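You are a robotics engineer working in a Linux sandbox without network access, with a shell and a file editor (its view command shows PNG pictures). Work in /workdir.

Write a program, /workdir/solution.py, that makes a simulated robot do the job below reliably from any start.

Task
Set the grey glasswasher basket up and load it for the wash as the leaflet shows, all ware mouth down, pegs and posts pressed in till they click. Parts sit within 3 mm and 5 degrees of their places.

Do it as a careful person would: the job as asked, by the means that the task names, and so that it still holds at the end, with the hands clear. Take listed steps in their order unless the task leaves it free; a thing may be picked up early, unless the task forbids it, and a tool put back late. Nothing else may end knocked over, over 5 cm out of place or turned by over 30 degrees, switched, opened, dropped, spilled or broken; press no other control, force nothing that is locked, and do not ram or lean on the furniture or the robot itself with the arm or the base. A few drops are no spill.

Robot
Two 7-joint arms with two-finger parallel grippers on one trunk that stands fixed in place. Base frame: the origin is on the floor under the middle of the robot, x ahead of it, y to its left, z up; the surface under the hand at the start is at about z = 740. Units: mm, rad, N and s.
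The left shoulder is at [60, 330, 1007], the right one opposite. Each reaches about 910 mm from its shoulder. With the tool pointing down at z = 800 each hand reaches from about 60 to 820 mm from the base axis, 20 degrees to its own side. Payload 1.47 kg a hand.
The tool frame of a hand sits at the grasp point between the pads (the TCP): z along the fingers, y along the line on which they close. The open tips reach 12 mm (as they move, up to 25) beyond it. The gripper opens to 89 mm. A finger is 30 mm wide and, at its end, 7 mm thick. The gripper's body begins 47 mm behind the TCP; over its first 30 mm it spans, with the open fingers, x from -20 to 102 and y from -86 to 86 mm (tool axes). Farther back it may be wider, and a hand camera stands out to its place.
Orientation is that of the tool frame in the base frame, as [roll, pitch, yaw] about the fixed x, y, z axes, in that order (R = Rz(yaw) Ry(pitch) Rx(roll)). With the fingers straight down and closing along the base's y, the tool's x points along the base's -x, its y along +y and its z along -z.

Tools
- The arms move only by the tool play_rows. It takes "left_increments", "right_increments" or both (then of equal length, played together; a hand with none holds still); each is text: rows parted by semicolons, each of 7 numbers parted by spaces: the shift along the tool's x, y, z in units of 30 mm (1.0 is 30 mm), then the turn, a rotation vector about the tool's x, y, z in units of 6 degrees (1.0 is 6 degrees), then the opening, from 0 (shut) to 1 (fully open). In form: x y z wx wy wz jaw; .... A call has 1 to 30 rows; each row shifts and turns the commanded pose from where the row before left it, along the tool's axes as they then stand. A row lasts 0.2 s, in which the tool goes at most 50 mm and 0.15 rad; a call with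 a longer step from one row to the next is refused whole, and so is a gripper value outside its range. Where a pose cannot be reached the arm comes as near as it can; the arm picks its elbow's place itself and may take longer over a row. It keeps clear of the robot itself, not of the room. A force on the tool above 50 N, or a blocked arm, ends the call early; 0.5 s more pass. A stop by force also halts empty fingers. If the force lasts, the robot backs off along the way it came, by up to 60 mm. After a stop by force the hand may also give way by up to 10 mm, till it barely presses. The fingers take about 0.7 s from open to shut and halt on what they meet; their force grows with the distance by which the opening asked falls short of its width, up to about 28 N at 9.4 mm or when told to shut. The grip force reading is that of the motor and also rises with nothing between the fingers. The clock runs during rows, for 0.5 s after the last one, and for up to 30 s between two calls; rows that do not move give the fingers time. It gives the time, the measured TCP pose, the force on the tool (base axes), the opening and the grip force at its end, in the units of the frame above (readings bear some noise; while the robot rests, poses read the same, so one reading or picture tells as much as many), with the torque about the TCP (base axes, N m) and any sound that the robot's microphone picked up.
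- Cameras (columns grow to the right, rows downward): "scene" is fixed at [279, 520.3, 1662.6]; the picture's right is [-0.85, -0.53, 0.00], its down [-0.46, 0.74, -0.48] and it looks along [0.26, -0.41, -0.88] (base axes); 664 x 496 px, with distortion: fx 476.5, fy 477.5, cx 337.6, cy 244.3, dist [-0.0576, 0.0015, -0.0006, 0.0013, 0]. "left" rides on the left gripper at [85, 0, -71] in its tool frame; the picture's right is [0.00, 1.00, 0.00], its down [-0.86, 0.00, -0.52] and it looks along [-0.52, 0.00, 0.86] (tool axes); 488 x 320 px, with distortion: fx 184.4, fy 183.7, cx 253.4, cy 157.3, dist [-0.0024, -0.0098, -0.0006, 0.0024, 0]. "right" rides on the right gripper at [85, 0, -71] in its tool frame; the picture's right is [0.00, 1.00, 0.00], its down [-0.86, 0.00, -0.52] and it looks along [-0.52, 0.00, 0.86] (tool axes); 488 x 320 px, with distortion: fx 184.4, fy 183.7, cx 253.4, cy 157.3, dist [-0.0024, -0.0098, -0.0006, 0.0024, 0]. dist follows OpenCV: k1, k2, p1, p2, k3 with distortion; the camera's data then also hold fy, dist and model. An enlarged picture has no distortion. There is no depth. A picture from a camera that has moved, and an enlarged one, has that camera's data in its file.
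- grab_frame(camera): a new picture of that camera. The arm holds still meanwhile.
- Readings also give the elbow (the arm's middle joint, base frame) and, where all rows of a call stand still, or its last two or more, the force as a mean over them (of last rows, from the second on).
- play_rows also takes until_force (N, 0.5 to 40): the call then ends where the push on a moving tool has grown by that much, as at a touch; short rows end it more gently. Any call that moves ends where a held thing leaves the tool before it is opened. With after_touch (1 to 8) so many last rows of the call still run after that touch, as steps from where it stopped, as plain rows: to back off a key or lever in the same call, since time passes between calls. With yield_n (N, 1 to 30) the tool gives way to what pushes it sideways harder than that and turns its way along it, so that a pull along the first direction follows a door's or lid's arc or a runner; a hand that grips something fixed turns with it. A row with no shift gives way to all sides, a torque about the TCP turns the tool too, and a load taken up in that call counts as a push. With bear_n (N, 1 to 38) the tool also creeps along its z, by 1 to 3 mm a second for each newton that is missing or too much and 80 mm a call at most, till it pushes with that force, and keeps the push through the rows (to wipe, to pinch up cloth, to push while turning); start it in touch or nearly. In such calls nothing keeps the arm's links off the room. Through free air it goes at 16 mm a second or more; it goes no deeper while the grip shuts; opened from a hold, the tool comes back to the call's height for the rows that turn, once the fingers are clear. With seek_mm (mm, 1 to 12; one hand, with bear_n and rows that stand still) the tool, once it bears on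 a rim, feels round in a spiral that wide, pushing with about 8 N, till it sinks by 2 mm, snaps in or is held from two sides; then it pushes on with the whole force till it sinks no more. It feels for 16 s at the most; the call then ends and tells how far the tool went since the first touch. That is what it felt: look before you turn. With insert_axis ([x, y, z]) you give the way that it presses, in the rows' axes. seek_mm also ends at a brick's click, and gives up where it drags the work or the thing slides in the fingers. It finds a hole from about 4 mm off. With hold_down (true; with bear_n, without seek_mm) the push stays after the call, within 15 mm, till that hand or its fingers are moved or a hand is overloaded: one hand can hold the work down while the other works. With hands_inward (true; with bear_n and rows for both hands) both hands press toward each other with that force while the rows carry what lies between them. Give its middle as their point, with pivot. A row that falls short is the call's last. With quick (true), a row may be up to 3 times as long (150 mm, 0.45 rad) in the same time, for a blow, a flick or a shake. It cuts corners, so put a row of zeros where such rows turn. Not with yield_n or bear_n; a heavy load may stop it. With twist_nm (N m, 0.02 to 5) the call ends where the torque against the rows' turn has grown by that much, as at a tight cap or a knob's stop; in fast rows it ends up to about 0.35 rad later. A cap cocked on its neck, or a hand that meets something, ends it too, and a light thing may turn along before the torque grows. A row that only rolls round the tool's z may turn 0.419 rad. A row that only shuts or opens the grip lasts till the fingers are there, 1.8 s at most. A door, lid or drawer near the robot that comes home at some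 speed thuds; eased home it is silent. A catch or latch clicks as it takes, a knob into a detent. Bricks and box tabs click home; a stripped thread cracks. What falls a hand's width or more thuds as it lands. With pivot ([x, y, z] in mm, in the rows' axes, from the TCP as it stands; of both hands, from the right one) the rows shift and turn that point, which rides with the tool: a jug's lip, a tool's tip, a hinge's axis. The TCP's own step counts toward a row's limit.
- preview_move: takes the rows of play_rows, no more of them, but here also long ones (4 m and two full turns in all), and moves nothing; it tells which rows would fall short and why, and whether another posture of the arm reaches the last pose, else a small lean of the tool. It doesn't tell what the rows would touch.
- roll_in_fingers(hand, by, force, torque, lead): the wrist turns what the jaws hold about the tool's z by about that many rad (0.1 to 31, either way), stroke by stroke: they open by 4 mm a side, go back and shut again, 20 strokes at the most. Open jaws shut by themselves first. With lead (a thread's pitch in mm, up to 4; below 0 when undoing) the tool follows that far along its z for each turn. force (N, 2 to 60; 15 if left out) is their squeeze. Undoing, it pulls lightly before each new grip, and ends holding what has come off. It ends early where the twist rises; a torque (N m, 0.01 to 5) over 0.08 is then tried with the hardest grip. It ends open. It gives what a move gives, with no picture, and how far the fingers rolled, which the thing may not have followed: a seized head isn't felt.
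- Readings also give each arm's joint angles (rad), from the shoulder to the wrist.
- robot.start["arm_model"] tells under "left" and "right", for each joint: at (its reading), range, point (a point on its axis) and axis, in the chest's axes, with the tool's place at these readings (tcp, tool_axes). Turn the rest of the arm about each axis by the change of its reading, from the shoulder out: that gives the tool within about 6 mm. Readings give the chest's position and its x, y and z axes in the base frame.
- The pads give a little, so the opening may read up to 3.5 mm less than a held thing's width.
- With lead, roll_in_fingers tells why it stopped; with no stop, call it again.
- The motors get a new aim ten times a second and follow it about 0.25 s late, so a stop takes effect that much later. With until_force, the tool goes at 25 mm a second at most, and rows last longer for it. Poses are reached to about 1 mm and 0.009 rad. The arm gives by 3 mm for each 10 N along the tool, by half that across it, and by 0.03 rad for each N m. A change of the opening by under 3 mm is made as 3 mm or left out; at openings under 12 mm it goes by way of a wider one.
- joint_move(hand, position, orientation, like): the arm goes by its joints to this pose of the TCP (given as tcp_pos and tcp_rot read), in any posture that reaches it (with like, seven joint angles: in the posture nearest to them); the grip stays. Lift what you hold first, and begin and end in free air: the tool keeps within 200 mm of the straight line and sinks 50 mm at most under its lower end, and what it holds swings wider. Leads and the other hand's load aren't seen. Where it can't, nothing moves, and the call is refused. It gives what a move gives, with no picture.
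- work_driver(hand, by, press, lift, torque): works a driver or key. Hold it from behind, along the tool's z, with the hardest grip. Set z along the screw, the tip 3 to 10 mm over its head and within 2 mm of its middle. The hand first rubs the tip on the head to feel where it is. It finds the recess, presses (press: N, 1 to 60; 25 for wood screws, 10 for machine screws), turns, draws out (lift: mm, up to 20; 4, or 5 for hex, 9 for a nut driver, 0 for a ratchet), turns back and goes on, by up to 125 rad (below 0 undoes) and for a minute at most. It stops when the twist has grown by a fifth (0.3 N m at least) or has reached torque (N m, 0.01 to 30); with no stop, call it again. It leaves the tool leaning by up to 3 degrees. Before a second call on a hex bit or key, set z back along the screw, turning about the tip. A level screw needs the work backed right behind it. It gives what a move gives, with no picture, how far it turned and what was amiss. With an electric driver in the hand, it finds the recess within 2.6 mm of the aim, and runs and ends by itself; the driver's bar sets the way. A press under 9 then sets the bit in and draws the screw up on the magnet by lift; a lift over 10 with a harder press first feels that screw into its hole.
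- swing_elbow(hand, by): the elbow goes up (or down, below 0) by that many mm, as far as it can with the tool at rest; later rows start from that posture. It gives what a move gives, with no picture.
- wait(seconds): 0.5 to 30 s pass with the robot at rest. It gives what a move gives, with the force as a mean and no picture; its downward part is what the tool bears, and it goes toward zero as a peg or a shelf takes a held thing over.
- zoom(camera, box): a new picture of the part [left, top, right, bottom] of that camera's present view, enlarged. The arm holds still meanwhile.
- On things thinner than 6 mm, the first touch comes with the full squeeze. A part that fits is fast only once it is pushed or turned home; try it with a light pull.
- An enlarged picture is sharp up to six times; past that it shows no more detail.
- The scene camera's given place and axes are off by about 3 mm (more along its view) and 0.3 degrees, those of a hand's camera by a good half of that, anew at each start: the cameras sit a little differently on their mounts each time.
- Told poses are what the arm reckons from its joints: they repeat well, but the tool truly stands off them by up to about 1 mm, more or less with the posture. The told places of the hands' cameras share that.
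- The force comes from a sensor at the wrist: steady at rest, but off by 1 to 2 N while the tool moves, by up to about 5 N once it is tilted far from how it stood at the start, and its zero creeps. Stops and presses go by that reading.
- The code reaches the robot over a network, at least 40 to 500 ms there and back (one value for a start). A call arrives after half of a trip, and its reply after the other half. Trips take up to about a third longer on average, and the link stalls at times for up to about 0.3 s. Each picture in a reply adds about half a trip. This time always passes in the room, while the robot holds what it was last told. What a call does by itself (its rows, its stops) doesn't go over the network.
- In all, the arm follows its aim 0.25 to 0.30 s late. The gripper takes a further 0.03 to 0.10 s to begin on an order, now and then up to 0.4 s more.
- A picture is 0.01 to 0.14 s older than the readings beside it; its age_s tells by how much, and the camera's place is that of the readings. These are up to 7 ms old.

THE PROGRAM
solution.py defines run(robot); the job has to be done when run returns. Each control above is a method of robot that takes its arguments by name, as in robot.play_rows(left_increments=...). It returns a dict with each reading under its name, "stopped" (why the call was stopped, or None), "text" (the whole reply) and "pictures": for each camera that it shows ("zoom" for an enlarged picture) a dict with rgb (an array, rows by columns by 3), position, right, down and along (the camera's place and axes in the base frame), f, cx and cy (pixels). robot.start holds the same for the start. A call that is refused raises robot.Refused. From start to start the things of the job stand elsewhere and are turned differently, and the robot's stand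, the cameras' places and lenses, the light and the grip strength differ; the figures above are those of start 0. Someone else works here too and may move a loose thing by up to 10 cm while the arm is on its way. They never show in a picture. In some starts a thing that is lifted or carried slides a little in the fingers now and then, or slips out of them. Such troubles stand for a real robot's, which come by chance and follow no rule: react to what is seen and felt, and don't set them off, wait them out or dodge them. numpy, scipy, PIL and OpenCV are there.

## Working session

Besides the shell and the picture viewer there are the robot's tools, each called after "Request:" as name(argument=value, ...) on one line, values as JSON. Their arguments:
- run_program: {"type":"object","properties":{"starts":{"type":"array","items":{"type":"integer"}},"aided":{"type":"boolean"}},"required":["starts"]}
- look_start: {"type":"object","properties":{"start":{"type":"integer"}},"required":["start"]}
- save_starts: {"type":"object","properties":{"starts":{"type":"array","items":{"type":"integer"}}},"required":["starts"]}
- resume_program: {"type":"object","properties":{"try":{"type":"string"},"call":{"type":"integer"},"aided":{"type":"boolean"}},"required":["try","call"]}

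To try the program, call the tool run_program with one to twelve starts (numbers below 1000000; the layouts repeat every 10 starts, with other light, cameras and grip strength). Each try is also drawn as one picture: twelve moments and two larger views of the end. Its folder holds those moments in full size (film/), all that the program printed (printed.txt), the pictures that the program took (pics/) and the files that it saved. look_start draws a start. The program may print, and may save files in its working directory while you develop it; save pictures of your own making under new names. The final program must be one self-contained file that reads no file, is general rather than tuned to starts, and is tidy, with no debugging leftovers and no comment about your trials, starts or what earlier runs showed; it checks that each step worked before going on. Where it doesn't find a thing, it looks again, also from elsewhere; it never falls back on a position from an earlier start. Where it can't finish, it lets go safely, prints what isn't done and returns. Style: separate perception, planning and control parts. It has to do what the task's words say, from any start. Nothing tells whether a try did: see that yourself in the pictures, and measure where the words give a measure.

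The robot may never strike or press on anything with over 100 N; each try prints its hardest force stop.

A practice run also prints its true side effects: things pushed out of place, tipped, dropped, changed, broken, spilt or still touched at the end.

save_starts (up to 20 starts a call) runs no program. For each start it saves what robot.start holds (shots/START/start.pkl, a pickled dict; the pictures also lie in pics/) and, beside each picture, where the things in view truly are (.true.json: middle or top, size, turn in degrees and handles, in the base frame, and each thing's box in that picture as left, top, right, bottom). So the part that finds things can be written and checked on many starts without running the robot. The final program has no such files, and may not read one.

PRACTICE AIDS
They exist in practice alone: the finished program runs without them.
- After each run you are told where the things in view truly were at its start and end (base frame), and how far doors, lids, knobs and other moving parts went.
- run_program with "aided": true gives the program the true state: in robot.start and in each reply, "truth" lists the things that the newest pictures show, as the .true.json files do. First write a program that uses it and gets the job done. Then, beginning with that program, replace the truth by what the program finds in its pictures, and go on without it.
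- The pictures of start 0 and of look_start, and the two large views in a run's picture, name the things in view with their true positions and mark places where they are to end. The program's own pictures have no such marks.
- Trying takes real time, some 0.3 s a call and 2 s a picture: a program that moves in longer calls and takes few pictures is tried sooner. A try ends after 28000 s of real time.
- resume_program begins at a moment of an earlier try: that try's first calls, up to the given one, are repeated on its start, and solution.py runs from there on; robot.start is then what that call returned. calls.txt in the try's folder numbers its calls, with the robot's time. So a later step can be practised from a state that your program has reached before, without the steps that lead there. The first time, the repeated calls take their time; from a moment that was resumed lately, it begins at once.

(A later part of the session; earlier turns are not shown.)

```bash
cd /workdir && cat src/65_skills.py
```

```text
# =============================================================================
# Control: looking and moving about the table
# =============================================================================

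PARTS_SIDE = [(-130, 40), (-130, -180), (-130, -400), (130, -400), (170, -180), (170, 40)]
WARE_SIDE = [(60, 200), (60, 360), (-110, 360), (-110, 200)]


def from_direction(wanted, weight=2.0):
    """The cost of a line of sight that should be this one."""
    return lambda direction: weight * angle_between(direction, wanted) ** 2


def across(views, target, angle=45 * DEG):
    """The cost of a line of sight that should cross those of the given views, and come from above."""
    def cost(direction):
        crossing = sum((angle_between(direction, target - view.eye) - angle) ** 2 for view in views)
        return 4 * crossing + 0.7 * angle_between(direction, -Z) ** 2
    return cost


def around(point, reach):
    return np.add(point[0], (-reach, reach)), np.add(point[1], (-reach, reach))


class Scout:
    """Moves the arms about the table and keeps the scene up to date."""

    def __init__(self, rig, scene):
        self.rig, self.scene = rig, scene

    def other_arm(self, arm):
        """The solids of the other arm and of what it holds."""
        other = self.rig.other(arm)
        return other.solids + (other.load.solids if other.held else [])

    def route(self, arm, goal):
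        router = Router(arm.chain, arm.joints, arm.opening, arm.held, self.scene.solids(), self.other_arm(arm))
        poses = router.plan(arm.aim, goal, self.scene.table)
        return poses if poses and (self.rig.other(arm).parked or not arm.would_meet_itself(poses)) else None

    def travel(self, arm, goal):
        poses = self.route(arm, goal)
        if poses is None:
            raise Blocked(f"there is no free way for the {arm.side} hand")
        arm.follow(poses)

    def park(self, arm):
        """Bring an arm to its rest, and into its usual posture if it has strayed from that."""
        if not arm.parked:
            self.travel(arm, arm.rest)
        shoulder, elbow, forearm = arm.joints[[0, 2, 4]]
        if not arm.held and not (abs(shoulder) < 1 and -0.45 < elbow < 1.1 and abs(forearm) < 1):
            arm.change_posture(arm.rest)

    def spread(self, arm):
        """Open a hand fully, after lifting it if it has no room for that."""
        if room(arm.pose, FULL_OPENING, self.scene.solids(), 22) < 22:
            self.travel(arm, within_reach(arm.chain, shifted(arm.aim, Z * 70)))
        arm.set_jaw(FULL_OPENING)

    def free_arm(self, point):
        """The empty hand that is nearer to the point."""
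        return min(self.rig.arms, key=lambda arm: (bool(arm.held), np.linalg.norm(arm.chain.shoulder - point)))

    def go_to_view(self, arm, points, distance, direction_cost, without=None, keep_clear=()):
        """Bring a hand's camera to where it sees the points; tells whether that could be done."""
        screens = [solid for solid in self.scene.solids(without)[1:] + self.rig.other(arm).solids
                   if solid.distance(points).min() < distance]
        barred = []
        while len(barred) < 4:
            pose = plan_view(arm.chain, arm.pose, arm.opening, self.scene.solids(), [*self.other_arm(arm), *keep_clear],
                             points, distance, direction_cost, screens, barred)
            if pose is None:
                break
            poses = self.route(arm, pose)
            if poses:
                arm.follow(poses)
                return True
            barred.append(pose)
        return False

    def close_views(self, points, margin, distance, without=None, count=2):
        """Enlarged views of the points from different sides, and from new ones after each miss there."""
        arm, misses = self.free_arm(points.mean(0)), self.scene.misses_at(points.mean(0))
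        first = turn(Z * 2.1 * misses) @ (0.5 if misses else 0.3, 0, -1)
        self.park(self.rig.other(arm))
        self.spread(arm)
        views = []
        for _ in range(count):
            cost = across(views, points.mean(0)) if views else from_direction(first)
            if self.go_to_view(arm, points, distance, cost, without):
                arm.calibrate()
                views.append(arm.look(points, margin))
        if not views:
            raise Trouble("no view could be had")
        return views

    def sweep(self, spots):
        """Whole pictures from high over the given spots of the table."""
        views = []
        for spot in spots:
            arm = self.free_arm(spot)
            self.park(self.rig.other(arm))
            self.spread(arm)
            if self.go_to_view(arm, spot[None], 340, from_direction(-Z, 4)):
                arm.calibrate()
                views.append(arm.look())
        return views

    # --- The basket ---

    def find_basket(self):
        """Find the basket with no guess but the table's height."""
        for spot in ((580, 50), (560, 250), (560, -150), (700, 50)):
            views = self.sweep([np.array([*spot, TABLE_GUESS])])
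            if views:
                basket = match_marks(BASKET, views, np.add(spot[0], (-170, 170)), np.add(spot[1], (-250, 250)),
                                     TABLE_GUESS + BASKET_HEIGHT + np.arange(-24, 25, 8), np.arange(-30, 31, 2) * DEG)
                if self.measure_basket(basket, views, 0.45) and self.check_basket():
                    return
        raise Trouble("the basket is not to be seen")

    def basket_views(self):
        return self.close_views(carry(self.scene.basket.pose, BASKET.marks[0][::20]), 20, 290)

    def check_basket(self):
        """Measure the basket from close by; tells whether it is about where it was thought to be."""
        return self.measure_basket(self.scene.basket, self.basket_views(), 0.6)

    def measure_basket(self, basket, views, least_score):
        for reaches in ((9, 7, 5, 4), (3, 2, 1.2, 0.8)):
            load = [place.thing.at(basket.pose) for place in self.scene.places if place.thing]
            basket = fit(basket, views, LEVEL, reaches=reaches, blockers=solids_of(load + self.scene.loose))
        if basket.score > least_score:
            self.scene.basket = basket
        return basket.score > least_score

    # --- Loose things ---

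    def survey(self, kinds, attempt=0):
        """Look over the table for these kinds; later attempts look farther afield and from elsewhere."""
        scene = self.scene
        own_side, other_side = (WARE_SIDE, PARTS_SIDE) if kinds[0] in WARE else (PARTS_SIDE, WARE_SIDE)
        offsets = np.add(own_side + other_side * (attempt > 0), [(0, 0), (-45, 60), (45, -60)][attempt % 3])
        views = self.sweep([scene.basket.pose[:3, 3] + (x, y, -BASKET_HEIGHT) for x, y in offsets])
        area = scene.span((-250, 340), (-560, 560) if attempt else (130, 520) if kinds[0] in WARE else (-560, 135))
        if not scene.fixtures and own_side is PARTS_SIDE:
            scene.fixtures = find_leaflet(views, *scene.span((130, 400), (-450, 350)), scene.table)
            scene.fixtures += find_canisters(views, *scene.span((-100, 300), (-680, -460)), scene.table)
        self.note(kinds, views, *area, anyhow=attempt > 0)

    def look_round(self, thing):
        """Look for a thing near where it was last known to be."""
        scene = self.scene
        scene.forget([thing])
        spot = np.array([*thing.middle[:2], scene.table + 30])
        reach = 190 if thing.kind in DIVIDERS else 135
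        views = self.close_views(spot[None], reach + 15, 300, count=3)
        self.note([thing.kind], views, *around(spot, reach), anyhow=True)

    def note(self, kinds, views, xs, ys, anyhow):
        """Replace what is known of these kinds in an area by what the views show."""
        scene = self.scene
        former = [thing for thing in scene.loose if thing.kind in kinds
                  and xs[0] < thing.middle[0] < xs[1] and ys[0] < thing.middle[1] < ys[1]]
        scene.forget([thing for thing in former if not (thing.kind in DIVIDERS and thing.upright and thing.score > SURE
                                                        and support(thing, views, scene.solids(thing)[1:]) > GLIMPSED)])
        for kind in kinds:
            if scene.missing(kind):
                dividers = [thing for thing in scene.loose if thing.kind in DIVIDERS]
                if kind.stem and dividers and scene.holder is None:
                    scene.holder = holder_under(dividers, views, scene.table)
                scene.loose += self.search(kind, views, xs, ys, anyhow)
        large = [thing for thing in scene.loose if not thing.kind.stem]
        for thing in large:
            if thing.kind in kinds:
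                screens = scene.solids(thing)[1:] + solids_of(other for other in large if other is not thing)
                thing.score = max(thing.score, support(thing, views, screens))

    def search(self, kind, views, xs, ys, anyhow=False):
        """Things of a kind in an area, as they are wont to lie, or else anyhow."""
        scene, table = self.scene, self.scene.table
        others = scene.placed + [thing for thing in scene.loose if not thing.kind.stem and thing.score > SURE]
        blockers = solids_of(others + [scene.basket]) + (scene.holder.solids[1:] if scene.holder else [])
        if kind in DIVIDERS:
            found = find_dividers(kind, views, xs, ys, table + HOLDER_HEIGHT + DIVIDER_HEIGHT)
            found = [thing for thing in found if clearance(thing.middle, [scene.inside]) > 0]
            if anyhow:
                sure = [thing for thing in found if thing.score > PLAIN]
                found += find_fallen_dividers(kind, views, xs, ys, (table + 2, table + 130), blockers + solids_of(sure),
                                              solids_of(others + sure) + scene.fixtures)
            twins = solids_of(thing for thing in others if thing.kind is kind)
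            return without_overlaps(thing for thing in found if clearance(thing.middle, twins) > 13)[:scene.missing(kind)]
        tries = (16 if kind is POST else 5) + 3 * scene.missing(kind)
        taken = blockers + scene.fixtures
        if kind in WARE:
            found = find_round(kind, views, xs, ys, [table + TRAY_HEIGHT + kind.height / 2], Z[None], UPRIGHT, tries,
                               blockers, taken + [scene.inside])
        else:
            heights = table + np.r_[kind.radius + np.array([0, 7, 15]), [50] * (kind is POST)]
            found = find_round(kind, views, xs, ys, heights, LYING_OR_STANDING, LOOSE, tries, blockers,
                               taken + [scene.inside])
            found = [best_of([thing, refit_spigot(thing, views, blockers)]) if 0.5 < thing.score < 0.9 else thing
                     for thing in found]
        if anyhow:
            heights = table + np.arange(0.9 * kind.radius, 2 * kind.radius + 85, 0.6 * kind.radius)
            found += find_round(kind, views, xs, ys, heights, ANY_DIRECTION, LOOSE, tries, blockers,
                                taken + solids_of(thing for thing in found if thing.score > PLAIN))
        if kind is POST:
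            for thing in found:
                thing.score *= min(1.0, darker_share(thing, views, blockers) / 0.8)
        return without_overlaps(filter(scene.admits, found))

    def inspect(self, hint):
        """Look closely at a thing; returns it as it is now, or None if it is not there, and the views."""
        scene, kind = self.scene, hint.kind
        views = self.close_views(hint.skin(25), 50 if kind.stem else 15, 200 if kind.stem else 250, hint)
        scene.forget([hint])
        if kind.stem:
            self.note_neighbours(hint, views)
        frame, reaches = hint.pose[:3, :3], (7, 5, 3, 2, 1.2, 0.8)
        blockers = [solid for solid in scene.solids()[1:] if solid.distance(hint.middle) > 0]
        if kind.stem:
            seen = refit_spigot(fit(hint, views, LOOSE, frame, reaches, blockers), views, blockers)
            seen = laid_flat(seen, views, scene.floor_under(seen.middle), blockers)
        else:
            freedom = (20, 20, 1, 0.002, 0.002, 0.2) if hint.upright else LOOSE
            seen = refit_divider(steady_fit(hint, views, freedom, LOOSE, frame, reaches, blockers), views, blockers)
            seen = right_way_up(seen, views, blockers) if kind in DIVIDERS and not seen.upright else seen
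        if proven(seen) and (kind in DIVIDERS or scene.admits(seen)):
            scene.loose.append(seen)
        rivals = [thing for thing in scene.loose
                  if thing.kind is kind and np.linalg.norm(thing.middle - hint.middle) < 18 and proven(thing)]
        best = best_of(rivals)
        scene.forget([thing for thing in rivals if thing is not best])
        return best, views

    def note_neighbours(self, hint, views):
        """Measure the holder and the small parts that the views show whole."""
        scene = self.scene

        def in_sight(thing):
            return min(view.sees(thing.corners).mean() for view in views) > 0.7

        near = [thing for thing in scene.loose if thing.kind.stem and in_sight(thing)]
        if scene.holder and clearance(hint.middle, scene.holder.solids[1:]) < 45:
            scene.holder = fit(scene.holder, views, (1.5, 1.5, 0.1, 1e-4, 1e-4, 0.005), reaches=(3, 2, 1.2, 0.8),
                               blockers=solids_of(near + [hint]))
        found = [thing for kind in PEGS + [POST] if scene.missing(kind)
                 for thing in self.search(kind, views, *around(hint.middle, 60)) if proven(thing) and in_sight(thing)]
        scene.forget([thing for thing in scene.loose if thing.kind.stem and (
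            thing in near and thing.score < PLAIN or clearance(thing.middle, solids_of(found)) < 0)])
        scene.loose += found

    def locate(self, kind):
        """A loose thing of this kind, seen from close by, and the views that show it."""
        scene = self.scene
        for attempt in range(4):
            for _ in range(8):
                hint = max((thing for thing in scene.loose if thing.kind is kind), key=scene.promise, default=None)
                if hint is None or scene.promise(hint) < (0.6, 0.5, 0.3, -np.inf)[attempt]:
                    break
                thing, views = self.inspect(hint)
                if thing:
                    return thing, views
                scene.misses.append(hint.middle)
                if hint.score > (PLAIN if kind.stem else SURE):
                    self.look_round(hint)
            if attempt < 3:
                self.survey([kind], attempt)
        raise Trouble(f"no {kind.name} is to be found")


# =============================================================================
# Control: handling things
# =============================================================================

class Handler:
    """Picks things up, passes them between the hands and seats them."""

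    def __init__(self, rig, scene, scout):
        self.rig, self.scene, self.scout = rig, scene, scout

    @contextmanager
    def venture(self, tool):
        """Remembers the tool pose if the step goes wrong, so that another is tried next."""
        try:
            yield
        except Trouble:
            self.scene.failed_tools.append(tool)
            raise

    def take(self, arm, thing, tool, grasp):
        """Feel the way in to a grasp and close the hand; tells whether the thing is between the fingers."""
        arm.settle(backed(tool, 30))
        if arm.feel(30 * tool[:3, 2], 4) > 27:
            arm.set_jaw(0)
            if max(0 if grasp.rough else grasp.width - 5, EMPTY_GRIP) < arm.opening < grasp.width + 2.5:
                arm.held = Thing(thing.kind, inverse(arm.pose) @ thing.pose, 0 if grasp.rough else thing.score)
                return True
            arm.set_jaw(grasp.opening)
        arm.move(backed(tool, APPROACH))
        return False

    def best_pick(self, scene, thing, place):
        """The cost, the grasp and the arm for picking a thing up; the grasp is None if there is no way."""
        plans = [(*plan_pick(arm.chain, self.rig.other(arm).chain, scene, thing, place), arm) for arm in self.rig.arms]
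        return min(plans, key=lambda plan: plan[0])

    def grab(self, thing, views, grasp, arm, solids):
        """Go to a thing among the given solids, see that it is still there, and close the hand on it."""
        self.scout.park(self.rig.other(arm))
        arm.set_jaw(grasp.opening)
        with self.venture(thing.pose @ grasp.tool):
            self.scout.travel(arm, backed(thing.pose @ grasp.tool, APPROACH))
            view = arm.look(thing.corners, 8)
            freedom = (2, 2, 2, 0.03, 0.03, 0.03) if thing.kind.stem else (2, 2, 0.5, 0.002, 0.002, 0.01)
            seen = fit(thing, views + [view], freedom, reaches=(2.5, 1.5, 1), blockers=solids[1:])
            if support(seen, [view], solids[1:]) < GLIMPSED:
                raise Astray("is no longer where it was", thing)
            if not self.take(arm, seen, seen.pose @ grasp.tool, grasp):
                raise Astray("did not come between the fingers", thing)

    def pick(self, thing, views, grasp, arm):
        self.grab(thing, views, grasp, arm, self.scene.solids(thing))
        self.scene.forget([thing])
        if thing.upright and clearance(thing.middle, [self.scene.inside]) > 0:
            self.scene.vacated.append(arm.load)
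        arm.feel(Z * 24, 20, 4)

    def check_load(self, arm, views):
        """Measure how the thing sits in the fingers."""
        load = find_in_hand(arm.load, arm.pose, views, self.scene.solids()[1:])
        if load is None:
            arm.check_grip()
            raise Trouble(f"the {arm.held.kind.name} can't be made out in the hand")
        arm.held = load.at(inverse(arm.pose))

    def hand_over(self, giver, pose, grasp):
        taker, kind = self.rig.other(giver), giver.held.kind
        self.scout.park(taker)
        with self.venture(pose @ grasp.tool):
            self.scout.travel(giver, pose @ giver.grasp.tool)
            taker.set_jaw(grasp.opening)
            self.scout.travel(taker, backed(pose @ grasp.tool, APPROACH))
            self.check_load(giver, [arm.look(giver.load.corners, 12) for arm in (giver, taker)])
            tool = nearest_twin(giver.load, pose) @ grasp.tool
            if least_gap(carry(tool, finger_points(round(grasp.width))), giver.solids, 3) < 0:
                raise Trouble(f"the {kind.name} has shifted in the fingers")
            if not self.take(taker, giver.load, tool, grasp):
                raise Trouble(f"the {kind.name} could not be taken over")
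        giver.held = None
        giver.set_jaw(max(giver.opening, 2 * kind.radius if kind.stem else 0) + 12)
        giver.move(backed(giver.aim, APPROACH))
        self.check_load(taker, [arm.look(taker.load.corners, 12) for arm in (giver, taker)])
        self.scout.park(giver)

    def lay_down(self, arm):
        """Put the held thing on a free spot."""
        tool = plan_lay_down(arm.chain, self.scene, arm.load, arm.grasp)
        if tool is None:
            raise Trouble("there is no free spot")
        self.scout.park(self.rig.other(arm))
        with self.venture(tool):
            self.scout.travel(arm, shifted(tool, Z * 25))
        arm.settle(shifted(tool, Z * 20))
        arm.feel(-Z * 27, 3)
        self.scene.loose.append(Thing(arm.held.kind, arm.load.pose, 1.0))
        self.let_go(arm)

    def let_go(self, arm):
        arm.held = None
        arm.set_jaw(arm.opening + 10)
        arm.move(within_reach(arm.chain, shifted(arm.aim, Z * APPROACH)))

    # --- At the basket ---

    def registered(self, views, load=()):
        """The views, made to agree with the basket as far as they show it; one at least has to."""
        scene = self.scene
        if not sum(register(view, scene.basket, solids_of([*scene.placed, *load])) for view in views):
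            raise Astray("is not where it was", scene.basket)
        return views

    def height_left(self, arm, place):
        return arm.load.pose[2, 3] - self.scene.seat(place)[2, 3]

    def seating_tool(self, arm, place):
        """The tool pose that puts the held thing on its seat."""
        return nearest_twin(Thing(place.kind, self.scene.seat(place)), arm.load.pose) @ arm.grasp.tool

    def hover(self, arm, place, tool):
        """Hold the thing over its seat, clear of the basket's load; returns the arms that can watch it."""
        scout, watcher = self.scout, self.rig.other(arm)
        seated = arm.held.at(tool)
        rise = max(place.entry + 20, self.scene.skyline + 10 - seated.corners[:, 2].min())
        scout.park(watcher)
        scout.travel(arm, within_reach(arm.chain, shifted(tool, Z * rise)))
        watcher.set_jaw(FULL_OPENING)
        watching = scout.go_to_view(watcher, seated.skin(25) + Z * (place.entry + 14), 200 if place.kind.stem else 280,
                                    side_view(seated, tool), keep_clear=arm.solids_at(tool))
        return [arm, watcher] if watching else [arm]

    def line_up(self, arm, place, lookers):
        """Measure the held thing against the basket, and bring it close over its seat."""
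        mouth = self.scene.seat(place)[:3, 3] + Z * place.entry / 2
        for _ in range(4):
            points = np.vstack([arm.load.corners, mouth])
            self.check_load(arm, self.registered([looker.look(points, 22) for looker in lookers], [arm.load]))
            tool = self.seating_tool(arm, place)
            if pose_gap(tool, arm.pose)[1] > 0.12 or room(tool, arm.opening, self.scene.solids(place), 2) < -1:
                raise Trouble(f"the {place.kind.name} has shifted in the fingers")
            aside = np.abs(arm.held.at(tool).corners - arm.load.corners)[:, :2].max()
            if aside < 0.8 and self.height_left(arm, place) < place.entry + 22:
                break
            arm.settle(shifted(tool, Z * (place.entry + 8)))

    def lower(self, arm, place, short_by):
        """Lower the thing by feel, trying a little to each side where it catches; tells whether it got down."""
        for aside in (0 * X, 1.3 * X, -2.6 * X, 1.3 * (X + Y), -2.6 * Y):
            if aside.any():
                arm.play([shifted(arm.aim, arm.load.pose[:3, :3] @ aside + Z * 2.5)])
            arm.feel(-Z * (self.height_left(arm, place) - short_by), 5)
            if self.height_left(arm, place) < max(short_by, 0) + 2:
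                return True
        return False

    def insert(self, arm, place):
        """Bring the lined-up thing down on its seat; tells whether it went in."""
        if place.kind in DIVIDERS:
            return self.lower(arm, place, -2)
        if place.kind in WARE:
            if not self.lower(arm, place, 3):
                return False
            arm.settle(self.seating_tool(arm, place))
            return True
        arm.feel(-Z * (self.height_left(arm, place) + 3), 5)
        if self.height_left(arm, place) < place.entry + 2:
            arm.press(self.height_left(arm, place) + 1.5, 30)
        return self.height_left(arm, place) < place.entry - 4

    def seat(self, arm, place, tool):
        """Put the held thing in its place, and measure how it sits."""
        scene, clicks = self.scene, self.rig.clicks
        with self.venture(tool):
            lookers = self.hover(arm, place, tool)
            self.line_up(arm, place, lookers)
            if not self.insert(arm, place):
                arm.feel(Z * (place.entry + 10 - self.height_left(arm, place)), 25, 4)
                raise Trouble("it did not go in")
        seated = arm.load
        place.thing = Thing(place.kind, inverse(scene.basket.pose) @ seated.pose)
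        place.clicked = bool(place.kind.stem) and self.rig.clicks > clicks
        self.let_go(arm)
        self.measure(place, self.registered([looker.look(seated.corners, 22) for looker in lookers]))
        self.scout.park(self.rig.other(arm))

    def mend(self, place):
        """Look again at a thing that sits badly; press it home, or lift it out for another try."""
        scene = self.scene
        views = self.scout.close_views(place.thing.at(scene.basket.pose).corners, 22, 230, place)
        self.measure(place, self.registered(views))
        if place.done:
            return
        seated, thing = place.thing, place.thing.at(scene.basket.pose)
        place.thing, place.tries = None, place.tries + 1
        if thing.score < GLIMPSED:
            raise Astray("is not in its place", thing)
        _, grasp, arm = self.best_pick(scene, thing, place)
        place.thing = seated
        if grasp is None:
            raise Trouble("it sits badly and can't be taken out")
        if place.kind.stem and place.tries % 3 and np.linalg.norm((seated.pose - place.pose)[:2, 3]) < 2.5:
            return self.press_home(arm, place, (thing.pose @ grasp.tool)[:3, :3])
        self.grab(thing, views, grasp, arm, scene.solids(place))
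        place.thing = None
        arm.feel(Z * (place.entry + 10), 25, 4)

    def press_home(self, arm, place, axes):
        """Press on the top of a peg or post with the shut fingers."""
        top = carry(self.scene.basket.pose @ place.thing.pose, Z * place.kind.height)
        tool, clicks = make_pose(top + Z * 10 - axes[:, 2] * tip_reach(0), axes), self.rig.clicks
        self.scout.park(self.rig.other(arm))
        arm.set_jaw(0)
        self.scout.travel(arm, shifted(tool, Z * 10))
        arm.settle(tool)
        arm.feel(-Z * 16, 4)
        arm.press(place.entry + 2, 39)
        place.clicked = self.rig.clicks > clicks
        if place.clicked:
            place.thing = Thing(place.kind, place.pose)
        arm.move(within_reach(arm.chain, shifted(arm.aim, Z * APPROACH)))

    def measure(self, place, views):
        """Measure how a thing sits in the basket."""
        scene, kind = self.scene, place.kind
        thing, blockers = place.thing.at(scene.basket.pose), scene.solids(place)[1:]
        reaches = (6, 4, 3, 2, 1.2, 0.8)
        if kind in WARE:
            standing = Thing(kind, shifted(scene.seat(place), (thing.middle - scene.seat(place)[:3, 3]) * (1, 1, 0)))
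            seen = steady_fit(standing, views, (5, 5, 0.3, 0.001, 0.001, 0.1), (5, 5, 5, 0.05, 0.05, 0.1),
                              reaches=reaches, blockers=blockers)
        else:
            freedom = (5, 5, 5, 0.004, 0.004, 0.1) if kind.stem else (0.2, 3, 0.5, 0.03, 0.005, 0.03)
            seen = fit(thing, views, freedom, thing.pose[:3, :3], reaches, blockers)
            seen = refit_divider(seen, views, blockers) if seen.score < SURE else seen
        place.thing = seen.at(inverse(scene.basket.pose))
```

```bash
cd /workdir && cat src/60_control.py src/70_job.py; cat dev/inj.py dev/i1.py
```

```text
# =============================================================================
# Control: the arms
# =============================================================================

EMPTY_GRIP = 0.4
LONGEST_LEAD = 34.0     # an arm whose aim is farther ahead of it counts as blocked


class Trouble(Exception):
    """A step did not work out; the job looks again and retries."""


class Blocked(Trouble):
    """An arm could not go where it was sent."""


class Astray(Trouble):
    """A thing is not where it was last known to be."""

    def __init__(self, message, thing):
        super().__init__(f"the {thing.kind.name} {message}")
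        self.thing = thing


class Slipped(Astray):
    """A thing has left the fingers."""


def told_pose(readings, side):
    return make_pose(readings[f"{side}_tcp_pos"], Rotation.from_euler("xyz", readings[f"{side}_tcp_rot"]).as_matrix())


class Arm:
    """One arm with its gripper and camera."""

    def __init__(self, rig, side):
        self.rig, self.side = rig, side
        self.chain = Chain(rig.robot.start, side)
        self.rest = make_pose(REST * (1, np.sign(self.chain.shoulder[1]), 1), pointing_down(0))
        self.aim = self.pose            # the commanded pose, which rows add to
        self.jaw = FULL_OPENING         # the commanded opening
        self.held = None                # what it holds, in the tool frame; with no score if that is unsure
        self.gains = white_balance([rig.robot.start["pictures"][side]])
        self.mount_errors = []

    def reading(self, name):
        return np.array(self.rig.readings[f"{self.side}_{name}"], float)

    @property
    def pose(self):
        return told_pose(self.rig.readings, self.side)

    @property
    def joints(self):
        return self.reading("joint angles")

    @property
    def parked(self):
        return pose_gap(self.pose, self.rest)[0] < 8

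    @property
    def opening(self):
        return float(self.reading("gripper_width"))

    @property
    def mount_error(self):
        return np.median(self.mount_errors, 0) if self.mount_errors else np.zeros(3)

    @property
    def load(self):
        """The held thing where it is now."""
        return self.held.at(self.pose)

    @property
    def grasp(self):
        return Grasp(inverse(self.held.pose), self.opening + 1.5, 0.0, rough=not self.held.score)

    @property
    def solids(self):
        return self.chain.link_solids(self.joints) + hand_solids(self.pose, self.opening)

    def solids_at(self, tool):
        """Links and hand as they would stand at a tool pose near the present one."""
        joints, _ = self.chain.approach(self.joints, tool, 6)
        return self.chain.link_solids(joints) + hand_solids(tool, self.opening)

    def rows(self, poses):
        """The rows from the commanded pose through the poses, as the argument of a call."""
        rows = []
        for last, pose in zip([self.aim] + poses, poses):
            step = inverse(last) @ pose
            numbers = [*step[:3, 3] / 30, *rotvec_of(step[:3, :3]) / (6 * DEG), self.jaw / FULL_OPENING]
            rows.append(" ".join(f"{number:.5f}" for number in numbers))
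        return {f"{self.side}_increments": ";".join(rows)}

    def would_meet_itself(self, poses):
        """Whether the robot, by its own reckoning, would be in its own way."""
        sampled = poses[::-int(np.ceil(len(poses) / 30))][::-1]
        return "would meet" in self.rig.call("preview_move", **self.rows(sampled))["text"]

    def play(self, poses, **options):
        """Run through the poses, one to a row; tells whether the way was gone to its end."""
        for first in range(0, len(poses), 30):
            batch = poses[first:first + 30]
            stopped = self.rig.call("play_rows", **self.rows(batch), **options)["stopped"]
            self.aim = batch[-1]
            if stopped:
                self.aim = self.pose
            self.check_grip(stopped or "")
            if stopped:
                return False
        return True

    def check_grip(self, stopped=""):
        if self.held and (self.opening < EMPTY_GRIP or "left the tool" in stopped):
            load, self.held = self.load, None
            raise Slipped("has slipped from the fingers", load)

    def follow(self, poses):
        """Go through poses in free air."""
        finished = self.play(poses)
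        distance, angle = pose_gap(self.pose, poses[-1])
        if distance > 2 or angle > 0.02:
            self.aim = self.pose
        if not finished or distance > 8 or angle > 0.06:
            raise Blocked(f"the {self.side} hand did not get there")

    def move(self, goal, step=15.0):
        self.follow(blend(self.aim, goal, 0.08, step, eased=True))

    def settle(self, goal):
        """Go to a pose, and take up what the arm stops short by."""
        self.move(goal)
        for _ in range(2):
            pose = self.pose
            distance, angle = pose_gap(pose, goal)
            if distance < 0.6 and angle < 0.006:
                return
            self.play([make_pose(self.aim[:3, 3] + 0.7 * (goal - pose)[:3, 3],
                                 turn(0.7 * rotvec_of(goal[:3, :3] @ pose[:3, :3].T)) @ self.aim[:3, :3])])

    def feel(self, way, force, step=2.0):
        """Creep along a way till the push has grown by so much, twice at one spot; tells how far the tool got."""
        start, origin, gone = self.aim, self.pose[:3, 3], -np.inf
        for _ in range(4):
            finished = self.play(blend(self.aim, shifted(start, way), 1, step), until_force=force)
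            before, gone = gone, float((self.pose[:3, 3] - origin) @ unit(way))
            if not finished:
                self.aim = shifted(start, (self.pose - start)[:3, 3] @ unit(way) * unit(way))
            if finished or gone < before + 2 or gone > np.linalg.norm(way) - 2:
                break
        return gone

    def press(self, depth, most):
        """Push straight down, harder step by step, till something clicks or has sunk by the depth.

        The aim leads the tool by what the arm gives, so the push has no sideways
        part that would drag the basket. Returns how far the tool sank.
        """
        clicks, zero, top = self.rig.clicks, self.reading("force"), self.pose[2, 3]
        start, full = self.aim, 0
        for _ in range(12):
            force = self.reading("force") - zero
            full += force[2] > most - 2.5
            if self.rig.clicks > clicks or top - self.pose[2, 3] > depth or full >= 2:
                break
            shift, spin = self.chain.give(self.joints, force - Z * min(force[2] + 12, most + 1))
            share = np.clip((LONGEST_LEAD - pose_gap(self.aim, self.pose)[0]) / np.linalg.norm(shift), 0, 1)
            full += share < 0.1
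            goal = make_pose(self.aim[:3, 3] + share * shift, turn(share * spin) @ self.aim[:3, :3])
            if not self.play(blend(self.aim, goal, 1, 3) + [goal]):
                break
        sunk = top - self.pose[2, 3]
        self.play(blend(self.aim, shifted(start, -Z * (sunk - 0.5)), 1, 8))
        return sunk

    def set_jaw(self, opening):
        opening = float(np.clip(opening, 0, FULL_OPENING))
        if abs(opening - self.jaw) > 0.5:
            self.jaw = opening
            self.play([self.aim])

    def change_posture(self, goal):
        """Go by the joints to a pose in free air, into the elbow-up posture."""
        self.rig.call("joint_move", hand=self.side, position=goal[:3, 3].tolist(),
                      orientation=Rotation.from_matrix(goal[:3, :3]).as_euler("xyz").tolist(),
                      like=self.chain.posture(goal).tolist())
        self.aim = self.pose

    def look(self, points=None, margin=10.0):
        """A view from the hand's camera: enlarged on the points, or else whole."""
        if points is None:
            picture = self.rig.call("grab_frame", camera=self.side)["pictures"][self.side]
        else:
            picture = self.rig.call("zoom", camera=self.side, box=self.frame_on(points, margin))["pictures"]["zoom"]
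        blockers = hand_solids(self.pose, self.opening)[:-1] + self.rig.other(self).solids
        return View(picture, self.gains, self.mount_error, blockers)

    def frame_on(self, points, margin):
        """The box in the hand camera's picture that holds the points."""
        start = self.rig.robot.start
        view = View(start["pictures"][self.side], mount_error=self.mount_error)
        points = carry(told_pose(start, self.side) @ inverse(self.pose), np.atleast_2d(points))
        pixels, pad = view.project(points), (margin / view.pixel_size(points))[:, None]
        low, high = np.clip((pixels - pad).min(0), 0, view.size), np.clip((pixels + pad).max(0), 0, view.size)
        size = view.size * np.clip(((high - low) / view.size).max(), 1 / 6, 0.98)
        corner = np.clip((low + high - size) / 2, 0, view.size - size)
        return [round(float(value), 1) for value in (*corner, *(corner + size))]

    def calibrate(self):
        """Measure the camera's place once more against the open fingers."""
        if len(self.mount_errors) < 5 and self.opening > FULL_OPENING - 0.5:
            error = measure_mount(self.look(carry(self.pose, lattice((-16, 16), (-55, 55), (-10, 12))), 4), self.pose)
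            if error is not None:
                self.mount_errors.append(self.mount_error + error)


class Rig:
    """The robot: its two arms and its newest readings."""

    def __init__(self, robot):
        self.robot = robot
        self.readings = dict(robot.start)
        self.clicks = 0
        self.left, self.right = Arm(self, "left"), Arm(self, "right")
        self.arms = (self.right, self.left)

    def call(self, control, **arguments):
        try:
            reply = getattr(self.robot, control)(**arguments)
        except self.robot.Refused as refusal:
            for arm in self.arms:
                arm.aim = arm.pose
            raise Blocked(f"{control} was refused: {refusal}") from refusal
        self.readings.update(reply)
        heard = reply["text"].partition("heard:")[2]
        self.clicks += "snap" in heard or "click" in heard
        return reply

    def other(self, arm):
        return self.right if arm is self.left else self.left


# =============================================================================
# The job
# =============================================================================

class Job:
    """Fills the leaflet's places one by one, and sets right what goes wrong on the way."""

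    def __init__(self, robot):
        self.rig, self.scene = Rig(robot), Scene()
        self.scout = Scout(self.rig, self.scene)
        self.handler = Handler(self.rig, self.scene, self.scout)

    @property
    def carrier(self):
        return next((arm for arm in self.rig.arms if arm.held), None)

    def persist(self, what, step, done=None, tries=24):
        """Repeat a step till it is done, or else till it goes through; tells whether that came about."""
        trouble = None
        for _ in range(tries):
            try:
                if trouble:
                    self.recover(trouble)
                trouble = None
                if done and done():
                    return True
                step()
                if not done:
                    return True
            except Trouble as raised:
                print(f"{what}: {raised}")
                trouble = raised
        return bool(done and done())

    def recover(self, trouble):
        self.part_arms(all_the_way=isinstance(trouble, Blocked))
        if isinstance(trouble, Astray) and trouble.thing.kind is BASKET:
            if not self.scout.check_basket():
                self.scout.find_basket()
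        elif isinstance(trouble, Astray):
            place = self.scene.place_under(trouble.thing) if isinstance(trouble, Slipped) else None
            if place:
                place.thing = Thing(place.kind, place.pose)
            else:
                self.scout.look_round(trouble.thing)

    def part_arms(self, all_the_way=True):
        """Get the arms to their rests, whichever is free to go first; or else only one of them."""
        arms = sorted(self.rig.arms, key=lambda arm: (bool(arm.held), -arm.pose[2, 3]))
        for attempt, arm in enumerate(arms * 3):
            if not all_the_way and any(arm.parked for arm in arms):
                return
            try:
                self.scout.park(arm)
            except Blocked:
                if attempt:
                    away = unit((arm.pose - self.rig.other(arm).pose)[:3, 3] * (1, 1, 0))
                    arm.feel(40 * away + 40 * Z, 8, 5)

    def get_ready(self):
        for arm in self.rig.arms:
            arm.change_posture(arm.rest)
        self.scout.find_basket()
        self.scout.survey(WARE)
        self.scout.survey(DIVIDERS + PEGS + [POST])

    def advance(self, place):
        """Take the next step that brings a thing to this place."""
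        arm = self.carrier
        if arm is None:
            return self.handler.mend(place) if place.thing else self.fetch(place)
        if arm.held.kind is place.kind and not place.thing and not arm.grasp.rough:
            _, tool = plan_place(arm.chain, self.scene, place, arm.grasp)
            if tool is not None:
                return self.handler.seat(arm, place, tool)
            plan = plan_handover(arm.chain, self.rig.other(arm).chain, self.scene, place, arm.grasp)
            if plan is not None:
                return self.handler.hand_over(arm, *plan)
        return self.handler.lay_down(arm)

    def fetch(self, place):
        """Pick up a thing for the place, or else a neighbour that bars the way to it."""
        scene = self.scene
        thing, views = self.scout.locate(place.kind)
        _, grasp, arm = self.handler.best_pick(scene, thing, place)
        if grasp is not None:
            return self.handler.pick(thing, views, grasp, arm)
        scene.misses.append(thing.middle)
        for other in sorted(scene.loose, key=lambda other: np.linalg.norm(other.middle - thing.middle))[1:3]:
            if other.kind.stem and self.handler.best_pick(scene.variant([other]), thing, place)[1] is not None:
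                return self.shift(other)
        raise Trouble(f"the {thing.kind.name} lies where it can't be taken")

    def shift(self, hint):
        """Move a peg or post to a free spot."""
        place = self.scene.next_place(hint.kind)
        thing = None
        if place and not self.carrier:
            thing, views = self.scout.inspect(hint)
        if thing:
            _, grasp, arm = self.handler.best_pick(self.scene, thing, place)
            if grasp is None:
                raise Trouble(f"the {thing.kind.name} lies where it can't be taken")
            self.handler.pick(thing, views, grasp, arm)
        if self.carrier:
            self.handler.lay_down(self.carrier)

    def hemmed_in_posts(self):
        """The posts that would be hard to reach once the ware and the other posts stand in the basket."""
        scene, finished = self.scene, self.scene.variant(finished=True)
        return [thing for thing in scene.loose
                if thing.kind is POST and thing.score > 0.55 and clearance(thing.middle, [scene.inside]) < 130
                and self.handler.best_pick(finished, thing, finished.places[-1])[0] > DETOUR_COST]

    def review(self):
        """Measure all the ware once more, since later steps may have shifted it."""
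        views = self.handler.registered(self.scout.basket_views())
        for place in self.scene.places:
            if place.kind in WARE:
                self.handler.measure(place, views)

    def work(self):
        """Go through the places in their order; tells whether all of them got done."""
        first_ware = next(place for place in self.scene.places if place.kind in WARE)
        for place in self.scene.places:
            if place is first_ware and not place.thing:
                for post in self.hemmed_in_posts():
                    self.persist("making room", lambda: self.shift(post), tries=3)
            if not self.persist(place.name, lambda: self.advance(place), lambda: place.done):
                return False
        return True

    def finish(self):
        self.persist("letting go", lambda: self.handler.lay_down(self.carrier), lambda: not self.carrier, 5)
        self.persist("parking", self.part_arms, lambda: all(arm.parked for arm in self.rig.arms), 3)
        for place in self.scene.places:
            if not place.done:
                print(f"not done: the {place.name}")

    def run(self):
        if self.persist("looking over the table", self.get_ready, tries=3) and self.work():
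            self.persist("last look", self.review, tries=3)
            self.work()
        self.finish()


def run(robot):
    Job(robot).run()

# ---- drop injection (development only) ----
_I={'left':None,'place':None}
_play0=Arm.play
def _playi(self,poses,**opt):
    if self.held and _I['left'] is not None and poses:
        if 'until_force' in opt or _I['left']>=len(poses) or len(poses)<3:
            _I['left']=max(0,_I['left']-len(poses)*('until_force' not in opt or opt['until_force']>10))
        else:
            k=_I['left']; _I['left']=None; part=poses[:k+3]
            while len(part)>30: _play0(self,part[:20]); part=part[20:]; k-=20
            (key,text),=self.rows(part).items(); rows=text.split(';'); w=min(1,(self.opening+20)/FULL_OPENING)
            rows=[r if i<k else ' '.join(r.split()[:6]+['%.4f'%w]) for i,r in enumerate(rows)]
            self.rig.call('play_rows',**{key:';'.join(rows)}); self.aim=self.pose; self.jaw=w*FULL_OPENING
            load,self.held=self.load,None; self.set_jaw(0)
            _log('INJECT',_d(load)); raise Slipped('has slipped from the fingers',load)
    return _play0(self,poses,**opt)
Arm.play=_playi
_adv1=Job.advance
def _ai(self,place):
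    if 'rng' not in _I: _I['rng']=np.random.default_rng(int(self.rig.robot.start['pictures']['scene']['rgb'].sum()))
    if place is not _I['place']:
        _I['place']=place; _I['n']=0; r=_I['rng']
        _I['left']=int(r.integers(6,42)) if r.random()<INJ(place) and not place.thing else None
    _I['n']+=1
    if _I['n']>INJ_TRIES: raise SystemError('stuck at '+place.name)
    return _adv1(self,place)
Job.advance=_ai
INJ=lambda place: 0.8
INJ_TRIES=14
_lp=leaflet_places
def leaflet_places(): return _lp()[:4]
def _work(self):
    for place in self.scene.places:
        if not self.persist(place.name, lambda: self.advance(place), lambda: place.done): return False
    return True
Job.work=_work
Job.review=lambda self: None
def _gr(self):
    for arm in self.rig.arms: arm.change_posture(arm.rest)
    self.scout.find_basket()
    self.scene.places=_lp()
    self.scout.survey(WARE); self.scout.survey(DIVIDERS + PEGS + [POST])
    self.scene.places=_lp()[:4]
Job.get_ready=_gr
```

```bash
cd /workdir && cat src/30_perception.py | sed -n 1,340p
```

```text
# =============================================================================
# Perception
# =============================================================================

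HUES = {"red": (357, 13), "orange": (24, 13), "yellow": (50, 16), "green": (135, 45), "blue": (222, 25)}


def white_balance(pictures):
    """Channel gains that make the mostly grey room grey."""
    pixels = np.vstack([picture["rgb"][::3, ::3].reshape(-1, 3) for picture in pictures]).astype(float)
    pixels = pixels[(pixels.min(1) > 35) & (pixels.max(1) < 225)]
    if not len(pixels):
        return np.ones(3)
    return 1 / np.median(pixels / pixels.mean(1, keepdims=True), axis=0)


class View:
    """A picture, the camera that took it, and the parts of the robot that were in its way."""

    def __init__(self, picture, gains=np.ones(3), mount_error=np.zeros(3), blockers=()):
        self.rgb = (picture["rgb"] * gains).astype(np.float32)
        self.axes = unit([picture[key] for key in ("right", "down", "along")])
        self.eye = np.asarray(picture["position"], float) + mount_error @ self.axes
        self.focal = np.array([picture["f"], picture.get("fy", picture["f"])])
        self.centre = np.array([picture["cx"], picture["cy"]])
        self.lens = picture.get("dist")
        self.size = np.array(self.rgb.shape[1::-1])
        self.blockers = list(blockers)
        self._images = {}

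    def depth(self, points):
        return (points - self.eye) @ self.axes[2]

    def pixel_size(self, points):
        """Millimetres to a pixel at these points."""
        return np.maximum(self.depth(points), 1.0) / self.focal[0]

    def project(self, points):
        local = (points - self.eye) @ self.axes.T
        flat = np.clip(local[..., :2] / np.maximum(local[..., 2:], 1.0), -2, 2)
        if self.lens is not None:
            k1, k2, p1, p2, k3 = self.lens
            x, y = flat[..., 0], flat[..., 1]
            r2 = np.minimum(x * x + y * y, 3.0)
            gain = 1 + r2 * (k1 + r2 * (k2 + r2 * k3))
            flat = np.stack([x * gain + 2 * p1 * x * y + p2 * (r2 + 2 * x * x),
                             y * gain + p1 * (r2 + 2 * y * y) + 2 * p2 * x * y], -1)
        return flat * self.focal + self.centre

    def sees(self, points, blockers=(), margin=0.0):
        """Which points lie in the picture and are not hidden by the robot or the given solids."""
        pixels = self.project(points)
        inside = (pixels > 2) & (pixels < self.size - 3)
        seen = (self.depth(points) > 20) & inside[..., 0] & inside[..., 1]
        if seen.any():
            points = points[seen]
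            screens = near_line(self.blockers + list(blockers), self.eye, *bounding_ball(points))
            if screens:
                seen[seen] = ~np.any([solid.hides(self.eye, points, margin) for solid in screens], 0)
        return seen

    @staticmethod
    def sample(image, pixels):
        return ndimage.map_coordinates(image, [pixels[..., 1], pixels[..., 0]], order=1, mode="nearest")

    def _cached(self, key, make):
        if key not in self._images:
            self._images[key] = make()
        return self._images[key]

    @cached_property
    def smooth(self):
        return cv2.GaussianBlur(self.rgb, (0, 0), 0.8)

    @cached_property
    def channels(self):
        return cv2.split(self.smooth)

    @cached_property
    def light(self):
        return np.log(self.smooth.mean(2) + 12)

    def likeness(self, colour):
        """An image that is high on things of this colour."""
        def make():
            if colour in ("light", "dark"):
                return self.light if colour == "light" else -self.light
            hue = cv2.cvtColor(self.smooth, cv2.COLOR_RGB2HSV)[..., 0]
            middle, width = HUES[colour]
            off = np.abs((hue - middle + 180) % 360 - 180) / width
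            return self.saturation * np.clip((1.25 - off) * 2, 0, 1)
        return self._cached(("likeness", colour), make)

    @cached_property
    def saturation(self):
        top = self.smooth.max(2)
        return (top - self.smooth.min(2)) / (top + 10)

    def blobs(self, colour, width):
        """An image that is high on patches of this colour that are about so many pixels wide."""
        narrow, wide = (int(np.clip(share * width, 3, 400)) | 1 for share in (0.45, 2.4))

        def make():
            image = self.likeness(colour).astype(np.float32)
            if colour == "dark":
                image = np.maximum(image, np.percentile(image, 30)) - np.maximum(self.saturation - 0.3, 0) * 2
                image = cv2.GaussianBlur(image, (0, 0), width / 4)
            else:
                image = cv2.morphologyEx(image, cv2.MORPH_OPEN, np.ones((narrow, narrow), np.uint8))
            return cv2.morphologyEx(image, cv2.MORPH_TOPHAT, np.ones((wide, wide), np.uint8))
        return self._cached(("blobs", colour, wide), make)

    def mask(self, colour, pixel_size):
        """The pixels of this colour; dark means darker than what lies round a post."""
        def make():
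            if colour != "dark":
                return self.likeness(colour) > 0.3
            span = int(np.clip(50 / pixel_size, 5, 400)) | 1
            grey = np.minimum(self.light, np.percentile(self.light, 70))
            around = cv2.morphologyEx(grey, cv2.MORPH_CLOSE, np.ones((span, span), np.uint8))
            dark = (around - self.light > 0.3) & (self.saturation < 0.45)
            glints, count = ndimage.label(~dark)
            widths = ndimage.maximum(ndimage.distance_transform_edt(~dark), glints, np.arange(count + 1))
            return dark | (2 * widths * pixel_size < 9)[glints]
        return self._cached(("mask", colour), make)

    def inset(self, colour, points):
        """How many millimetres inside the coloured area each point appears; negative outside."""
        sizes = self.pixel_size(points)

        def make():
            mask = self.mask(colour, float(np.median(sizes))).astype(np.uint8)
            mask = cv2.morphologyEx(mask, cv2.MORPH_CLOSE, np.ones((3, 3), np.uint8))
            return (cv2.distanceTransform(mask, cv2.DIST_L2, 5) - cv2.distanceTransform(1 - mask, cv2.DIST_L2, 5)
                    - (mask - np.float32(0.5)))
        return self.sample(self._cached(("inset", colour), make), self.project(points)) * sizes

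    def from_above(self, image, xs, ys, z):
        """The image laid flat on a level plane, and where the plane is in sight."""
        points = lattice(xs, ys, [z]).reshape(len(xs), len(ys), 3)
        return self.sample(image, self.project(points)), self.sees(points)


# --- Fitting a shape to the edges in pictures --------------------------------

def outline(view, thing):
    """Points on the thing's visible edges, with their outward normals in the picture."""
    if thing.kind.marks is not None:
        points = carry(thing.pose, thing.kind.marks[0])
        outward = thing.kind.marks[1] @ thing.pose[:3, :3].T
        pixels = view.project(points)
        along = view.project(points + 0.1 * np.cross(thing.axis, outward)) - pixels
        normals = unit(along[:, ::-1] * (1, -1))
        return points, normals * np.sign(((view.project(points + 0.1 * outward) - pixels) * normals).sum(1))[:, None]
    hulls = []
    for piece in thing.kind.pieces:
        corners = carry(thing.pose, piece)
        pixels = view.project(corners)
        order = cv2.convexHull(pixels.astype(np.float32), returnPoints=False)[:, 0]
        hulls.append((corners[order], pixels[order]))
    all_points, all_normals = [], []
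    for corners, pixels in hulls:
        ways = np.roll(corners, -1, 0) - corners
        sides = np.roll(pixels, -1, 0) - pixels
        lengths = np.linalg.norm(sides, axis=1) * view.pixel_size(corners)
        spacing = np.clip(lengths.sum() / 150, 1.0, 2.0)
        ends = np.cumsum(lengths)
        places = np.arange(spacing / 2, ends[-1], spacing)
        side = np.searchsorted(ends, places)
        points = corners[side] + ways[side] * (1 - (ends[side] - places) / lengths[side])[:, None]
        normals = unit(sides[side, ::-1] * (1, -1))
        normals *= np.sign(((pixels[side] - pixels.mean(0)) * normals).sum(1))[:, None]
        probes = view.project(points) + normals * (0.7 / view.pixel_size(points))[:, None]
        keep = np.ones(len(points), bool)
        for _, other in hulls:
            if other is not pixels:
                keep &= ~inside_hull(other, probes)
        all_points.append(points[keep])
        all_normals.append(normals[keep])
    return np.vstack(all_points), np.vstack(all_normals)


def inside_hull(hull, pixels):
    sides = np.roll(hull, -1, 0) - hull
    ways = pixels[:, None] - hull
    turns = sides[:, 0] * ways[..., 1] - sides[:, 1] * ways[..., 0]
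    return (turns >= 0).all(1) | (turns <= 0).all(1)


def find_edges(view, thing, reach, blockers):
    """Look across the outline for the true edges.

    Returns the outline points in sight, their normals, how far outside of each
    the edge lies (mm), and how clear it is (0 to 1).
    """
    points, normals = outline(view, thing)
    seen = view.sees(points, blockers, 0.3)
    points, normals = points[seen], normals[seen]
    if not len(points):
        return points, normals, np.zeros(0), np.zeros(0)
    sizes = view.pixel_size(points)
    span = max(reach / np.median(sizes), 2.0)
    stride = max(0.5, span / 24)
    lag = max(1, round(1.0 / stride))
    steps = np.arange(-np.ceil(span / stride) - lag, np.ceil(span / stride) + lag + 1) * stride
    pixels = view.project(points)[:, None] + normals[:, None] * steps[:, None]

    def drop(image):
        profile = view.sample(image, pixels)
        return profile[:, :-2 * lag] - profile[:, 2 * lag:]

    colour = thing.kind.colour
    slope = drop(view.likeness(colour))
    if colour in HUES:
        slope = slope + 0.4 * np.abs(drop(view.light)) * (slope > 0.01)
    else:
        slope = np.maximum(slope, -0.4 * slope)
    steps = steps[lag:-lag]
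    each = np.arange(len(points))
    best = (slope * (1 - 0.4 * (steps / steps[-1]) ** 2)).argmax(1)
    clear = np.clip((slope[each, best] - 0.02) / 0.06, 0, 1) * (best > 0) * (best < len(steps) - 1)
    # Blur leaves an edge in place only in the plain colour values, so these give its exact place.
    change = np.stack([drop(channel) for channel in view.channels], -1)
    change = (change * unit(change[each, best])[:, None]).sum(-1)
    best = (change * (np.abs(steps - steps[best, None]) <= max(1.6, stride))).argmax(1)
    weights = np.maximum(change - 0.6 * change[each, best, None], 0)
    weights *= np.abs(steps - steps[best, None]) <= max(1.6, stride)
    return points, normals, (weights * steps).sum(1) / np.maximum(weights.sum(1), 1e-9) * sizes, clear


GLIMPSED = 0.4      # the share of its outline that shows a thing to be where it is expected
SURE = 0.65         # the share that has to be found for a thing to count as seen
PLAIN = 0.8         # the same for a peg, which has look-alikes
CLEARLY = 0.1       # the gain in that share that tells one fit from another
LOOSE = (20, 20, 20, 0.5, 0.5, 0.5)
LEVEL = (20, 20, 20, 1e-4, 1e-4, 0.5)
UPRIGHT = (20, 20, 2, 1e-4, 1e-4, 0.5)


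def fit(thing, views, freedom=LOOSE, frame=np.eye(3), reaches=(4, 3, 2, 1.2, 0.8), blockers=()):
    """Move a thing till its outline lies on the edges in all views.

    `freedom` tells how far it may be off in shift and turn along the axes of
    `frame`. The score of the result is the share of its outline found.
    """
    pivot, pose = thing.middle, thing.pose
    stiffness, gone = np.diag(1 / np.square(freedom)), np.zeros(6)
    for reach in reaches:
        rows, targets, weights, scales = [], [], [], []
        for view in views:
            points, normals, offsets, clear = find_edges(view, Thing(thing.kind, pose), reach, blockers)
            if not len(points):
                continue
            pixels, sizes = view.project(points), view.pixel_size(points)
            slopes = np.column_stack([((view.project(points + 0.1 * axis) - pixels) * normals).sum(1)
                                      for axis in np.eye(3)]) * (10 * sizes[:, None])
            rows.append(np.hstack([slopes @ frame, np.cross(points - pivot, slopes) @ frame]))
            targets.append(offsets)
            weights.append(clear * min(1.0, 120 / len(points)) / (0.6 + 4 * sizes ** 2))
            scales.append(np.maximum(reach / 3, 0.7 * sizes))
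        if not rows:
            return Thing(thing.kind, pose, 0.0)
        rows, targets, weights, scales = map(np.concatenate, (rows, targets, weights, scales))
        step = np.zeros(6)
        for widen in (3, 1.5, 1, 1):
            robust = weights / (1 + ((rows @ step - targets) / (widen * scales)) ** 2) ** 2
            step = np.linalg.solve(rows.T * robust @ rows + stiffness, rows.T * robust @ targets - stiffness @ gone)
        spin = turn(frame @ step[3:])
        pose = make_pose(pivot + frame @ step[:3] + spin @ (pose[:3, 3] - pivot), spin @ pose[:3, :3])
        pivot, gone = pivot + frame @ step[:3], gone + step
    result = Thing(thing.kind, pose)
    result.score = support(result, views, blockers)
    return result


def steady_fit(thing, views, tight, loose, frame=np.eye(3), reaches=(4, 3, 2, 1.2, 0.8), blockers=()):
    """Fit with the tight freedom, and with the loose one only where that is clearly better."""
    steady = slide_to_ends(fit(thing, views, tight, frame, reaches, blockers), views, blockers)
    if steady.score > 1 - CLEARLY:
        return steady
    free = fit(thing, views, loose, frame, reaches, blockers)
    return free if free.score > steady.score + CLEARLY else steady


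def slide_to_ends(thing, views, blockers=()):
    """The long edges of a divider fit anywhere along its length; find where its ends do too."""
    if thing.kind not in DIVIDERS or thing.score > 0.95:
        return thing
    best = best_of(fit(Thing(thing.kind, thing.pose @ make_pose(X * slide)), views, (8, 1, 1, 0.005, 0.005, 0.005),
                       thing.pose[:3, :3], (6, 4, 3, 2, 1.2, 0.8), blockers) for slide in (-9, 9, -18, 18))
    return best if best.score > thing.score + 0.03 else thing


def best_of(things):
    return max(things, key=lambda thing: thing.score, default=None)


def proven(thing):
    return thing.score > (PLAIN if thing.kind in PEGS else SURE)


def support(thing, views, blockers=()):
    """The share of the outline in sight that has a clear edge close by."""
    found, total = 0.0, 0
    for view in views:
        points, _, offsets, clear = find_edges(view, thing, 2.5, blockers)
        found += (clear * (np.abs(offsets) < 0.8 + 0.6 * view.pixel_size(points))).sum()
        total += len(points)
    return found / max(total, 25)


SHIFT_ONLY = (10, 10, 10, 1e-5, 1e-5, 1e-5)


def measure_mount(view, tool):
    """How far the camera stands off its told place, in its own axes, judged by the open fingers."""
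    told = OPEN_FINGERS.at(tool)
    view.blockers = []
    seen = fit(told, [view], SHIFT_ONLY, reaches=(4, 3, 2, 1.2, 0.8, 0.6))
    return view.axes @ (told.pose - seen.pose)[:3, 3] if seen.score > 0.75 else None


def register(view, landmark, blockers):
    """Shift the view so that it agrees with the landmark; tells whether the landmark is there."""
    seen = fit(landmark, [view], (2, 2, 0.7, 1e-5, 1e-5, 1e-5), view.axes.T, (3, 2, 1.2, 0.8), blockers)
    shift = (landmark.pose - seen.pose)[:3, 3]
    if seen.score < 0.55 or np.linalg.norm(shift) > 3.5:
        return False
    view.eye = view.eye + shift
    return True


def find_in_hand(guess, tool, views, blockers):
    """A held thing, which may have slid or swung between the pads; None if it can't be made out."""
    pads, frame = tool @ make_pose(Z * 12), tool[:3, :3]
    best = Thing(guess.kind, guess.pose, 0.0)
    if not guess.kind.stem:
        best = fit(guess, views, (0.7, 0.7, 1, 0.002, 0.002, 0.003), frame, blockers=blockers)
    to_beat = best.score + CLEARLY
    for swing, aside, along in itertools.product((0, -0.2, 0.2, -0.45, 0.45), (0, -8, 8), (0, 8, -8, 16)):
```

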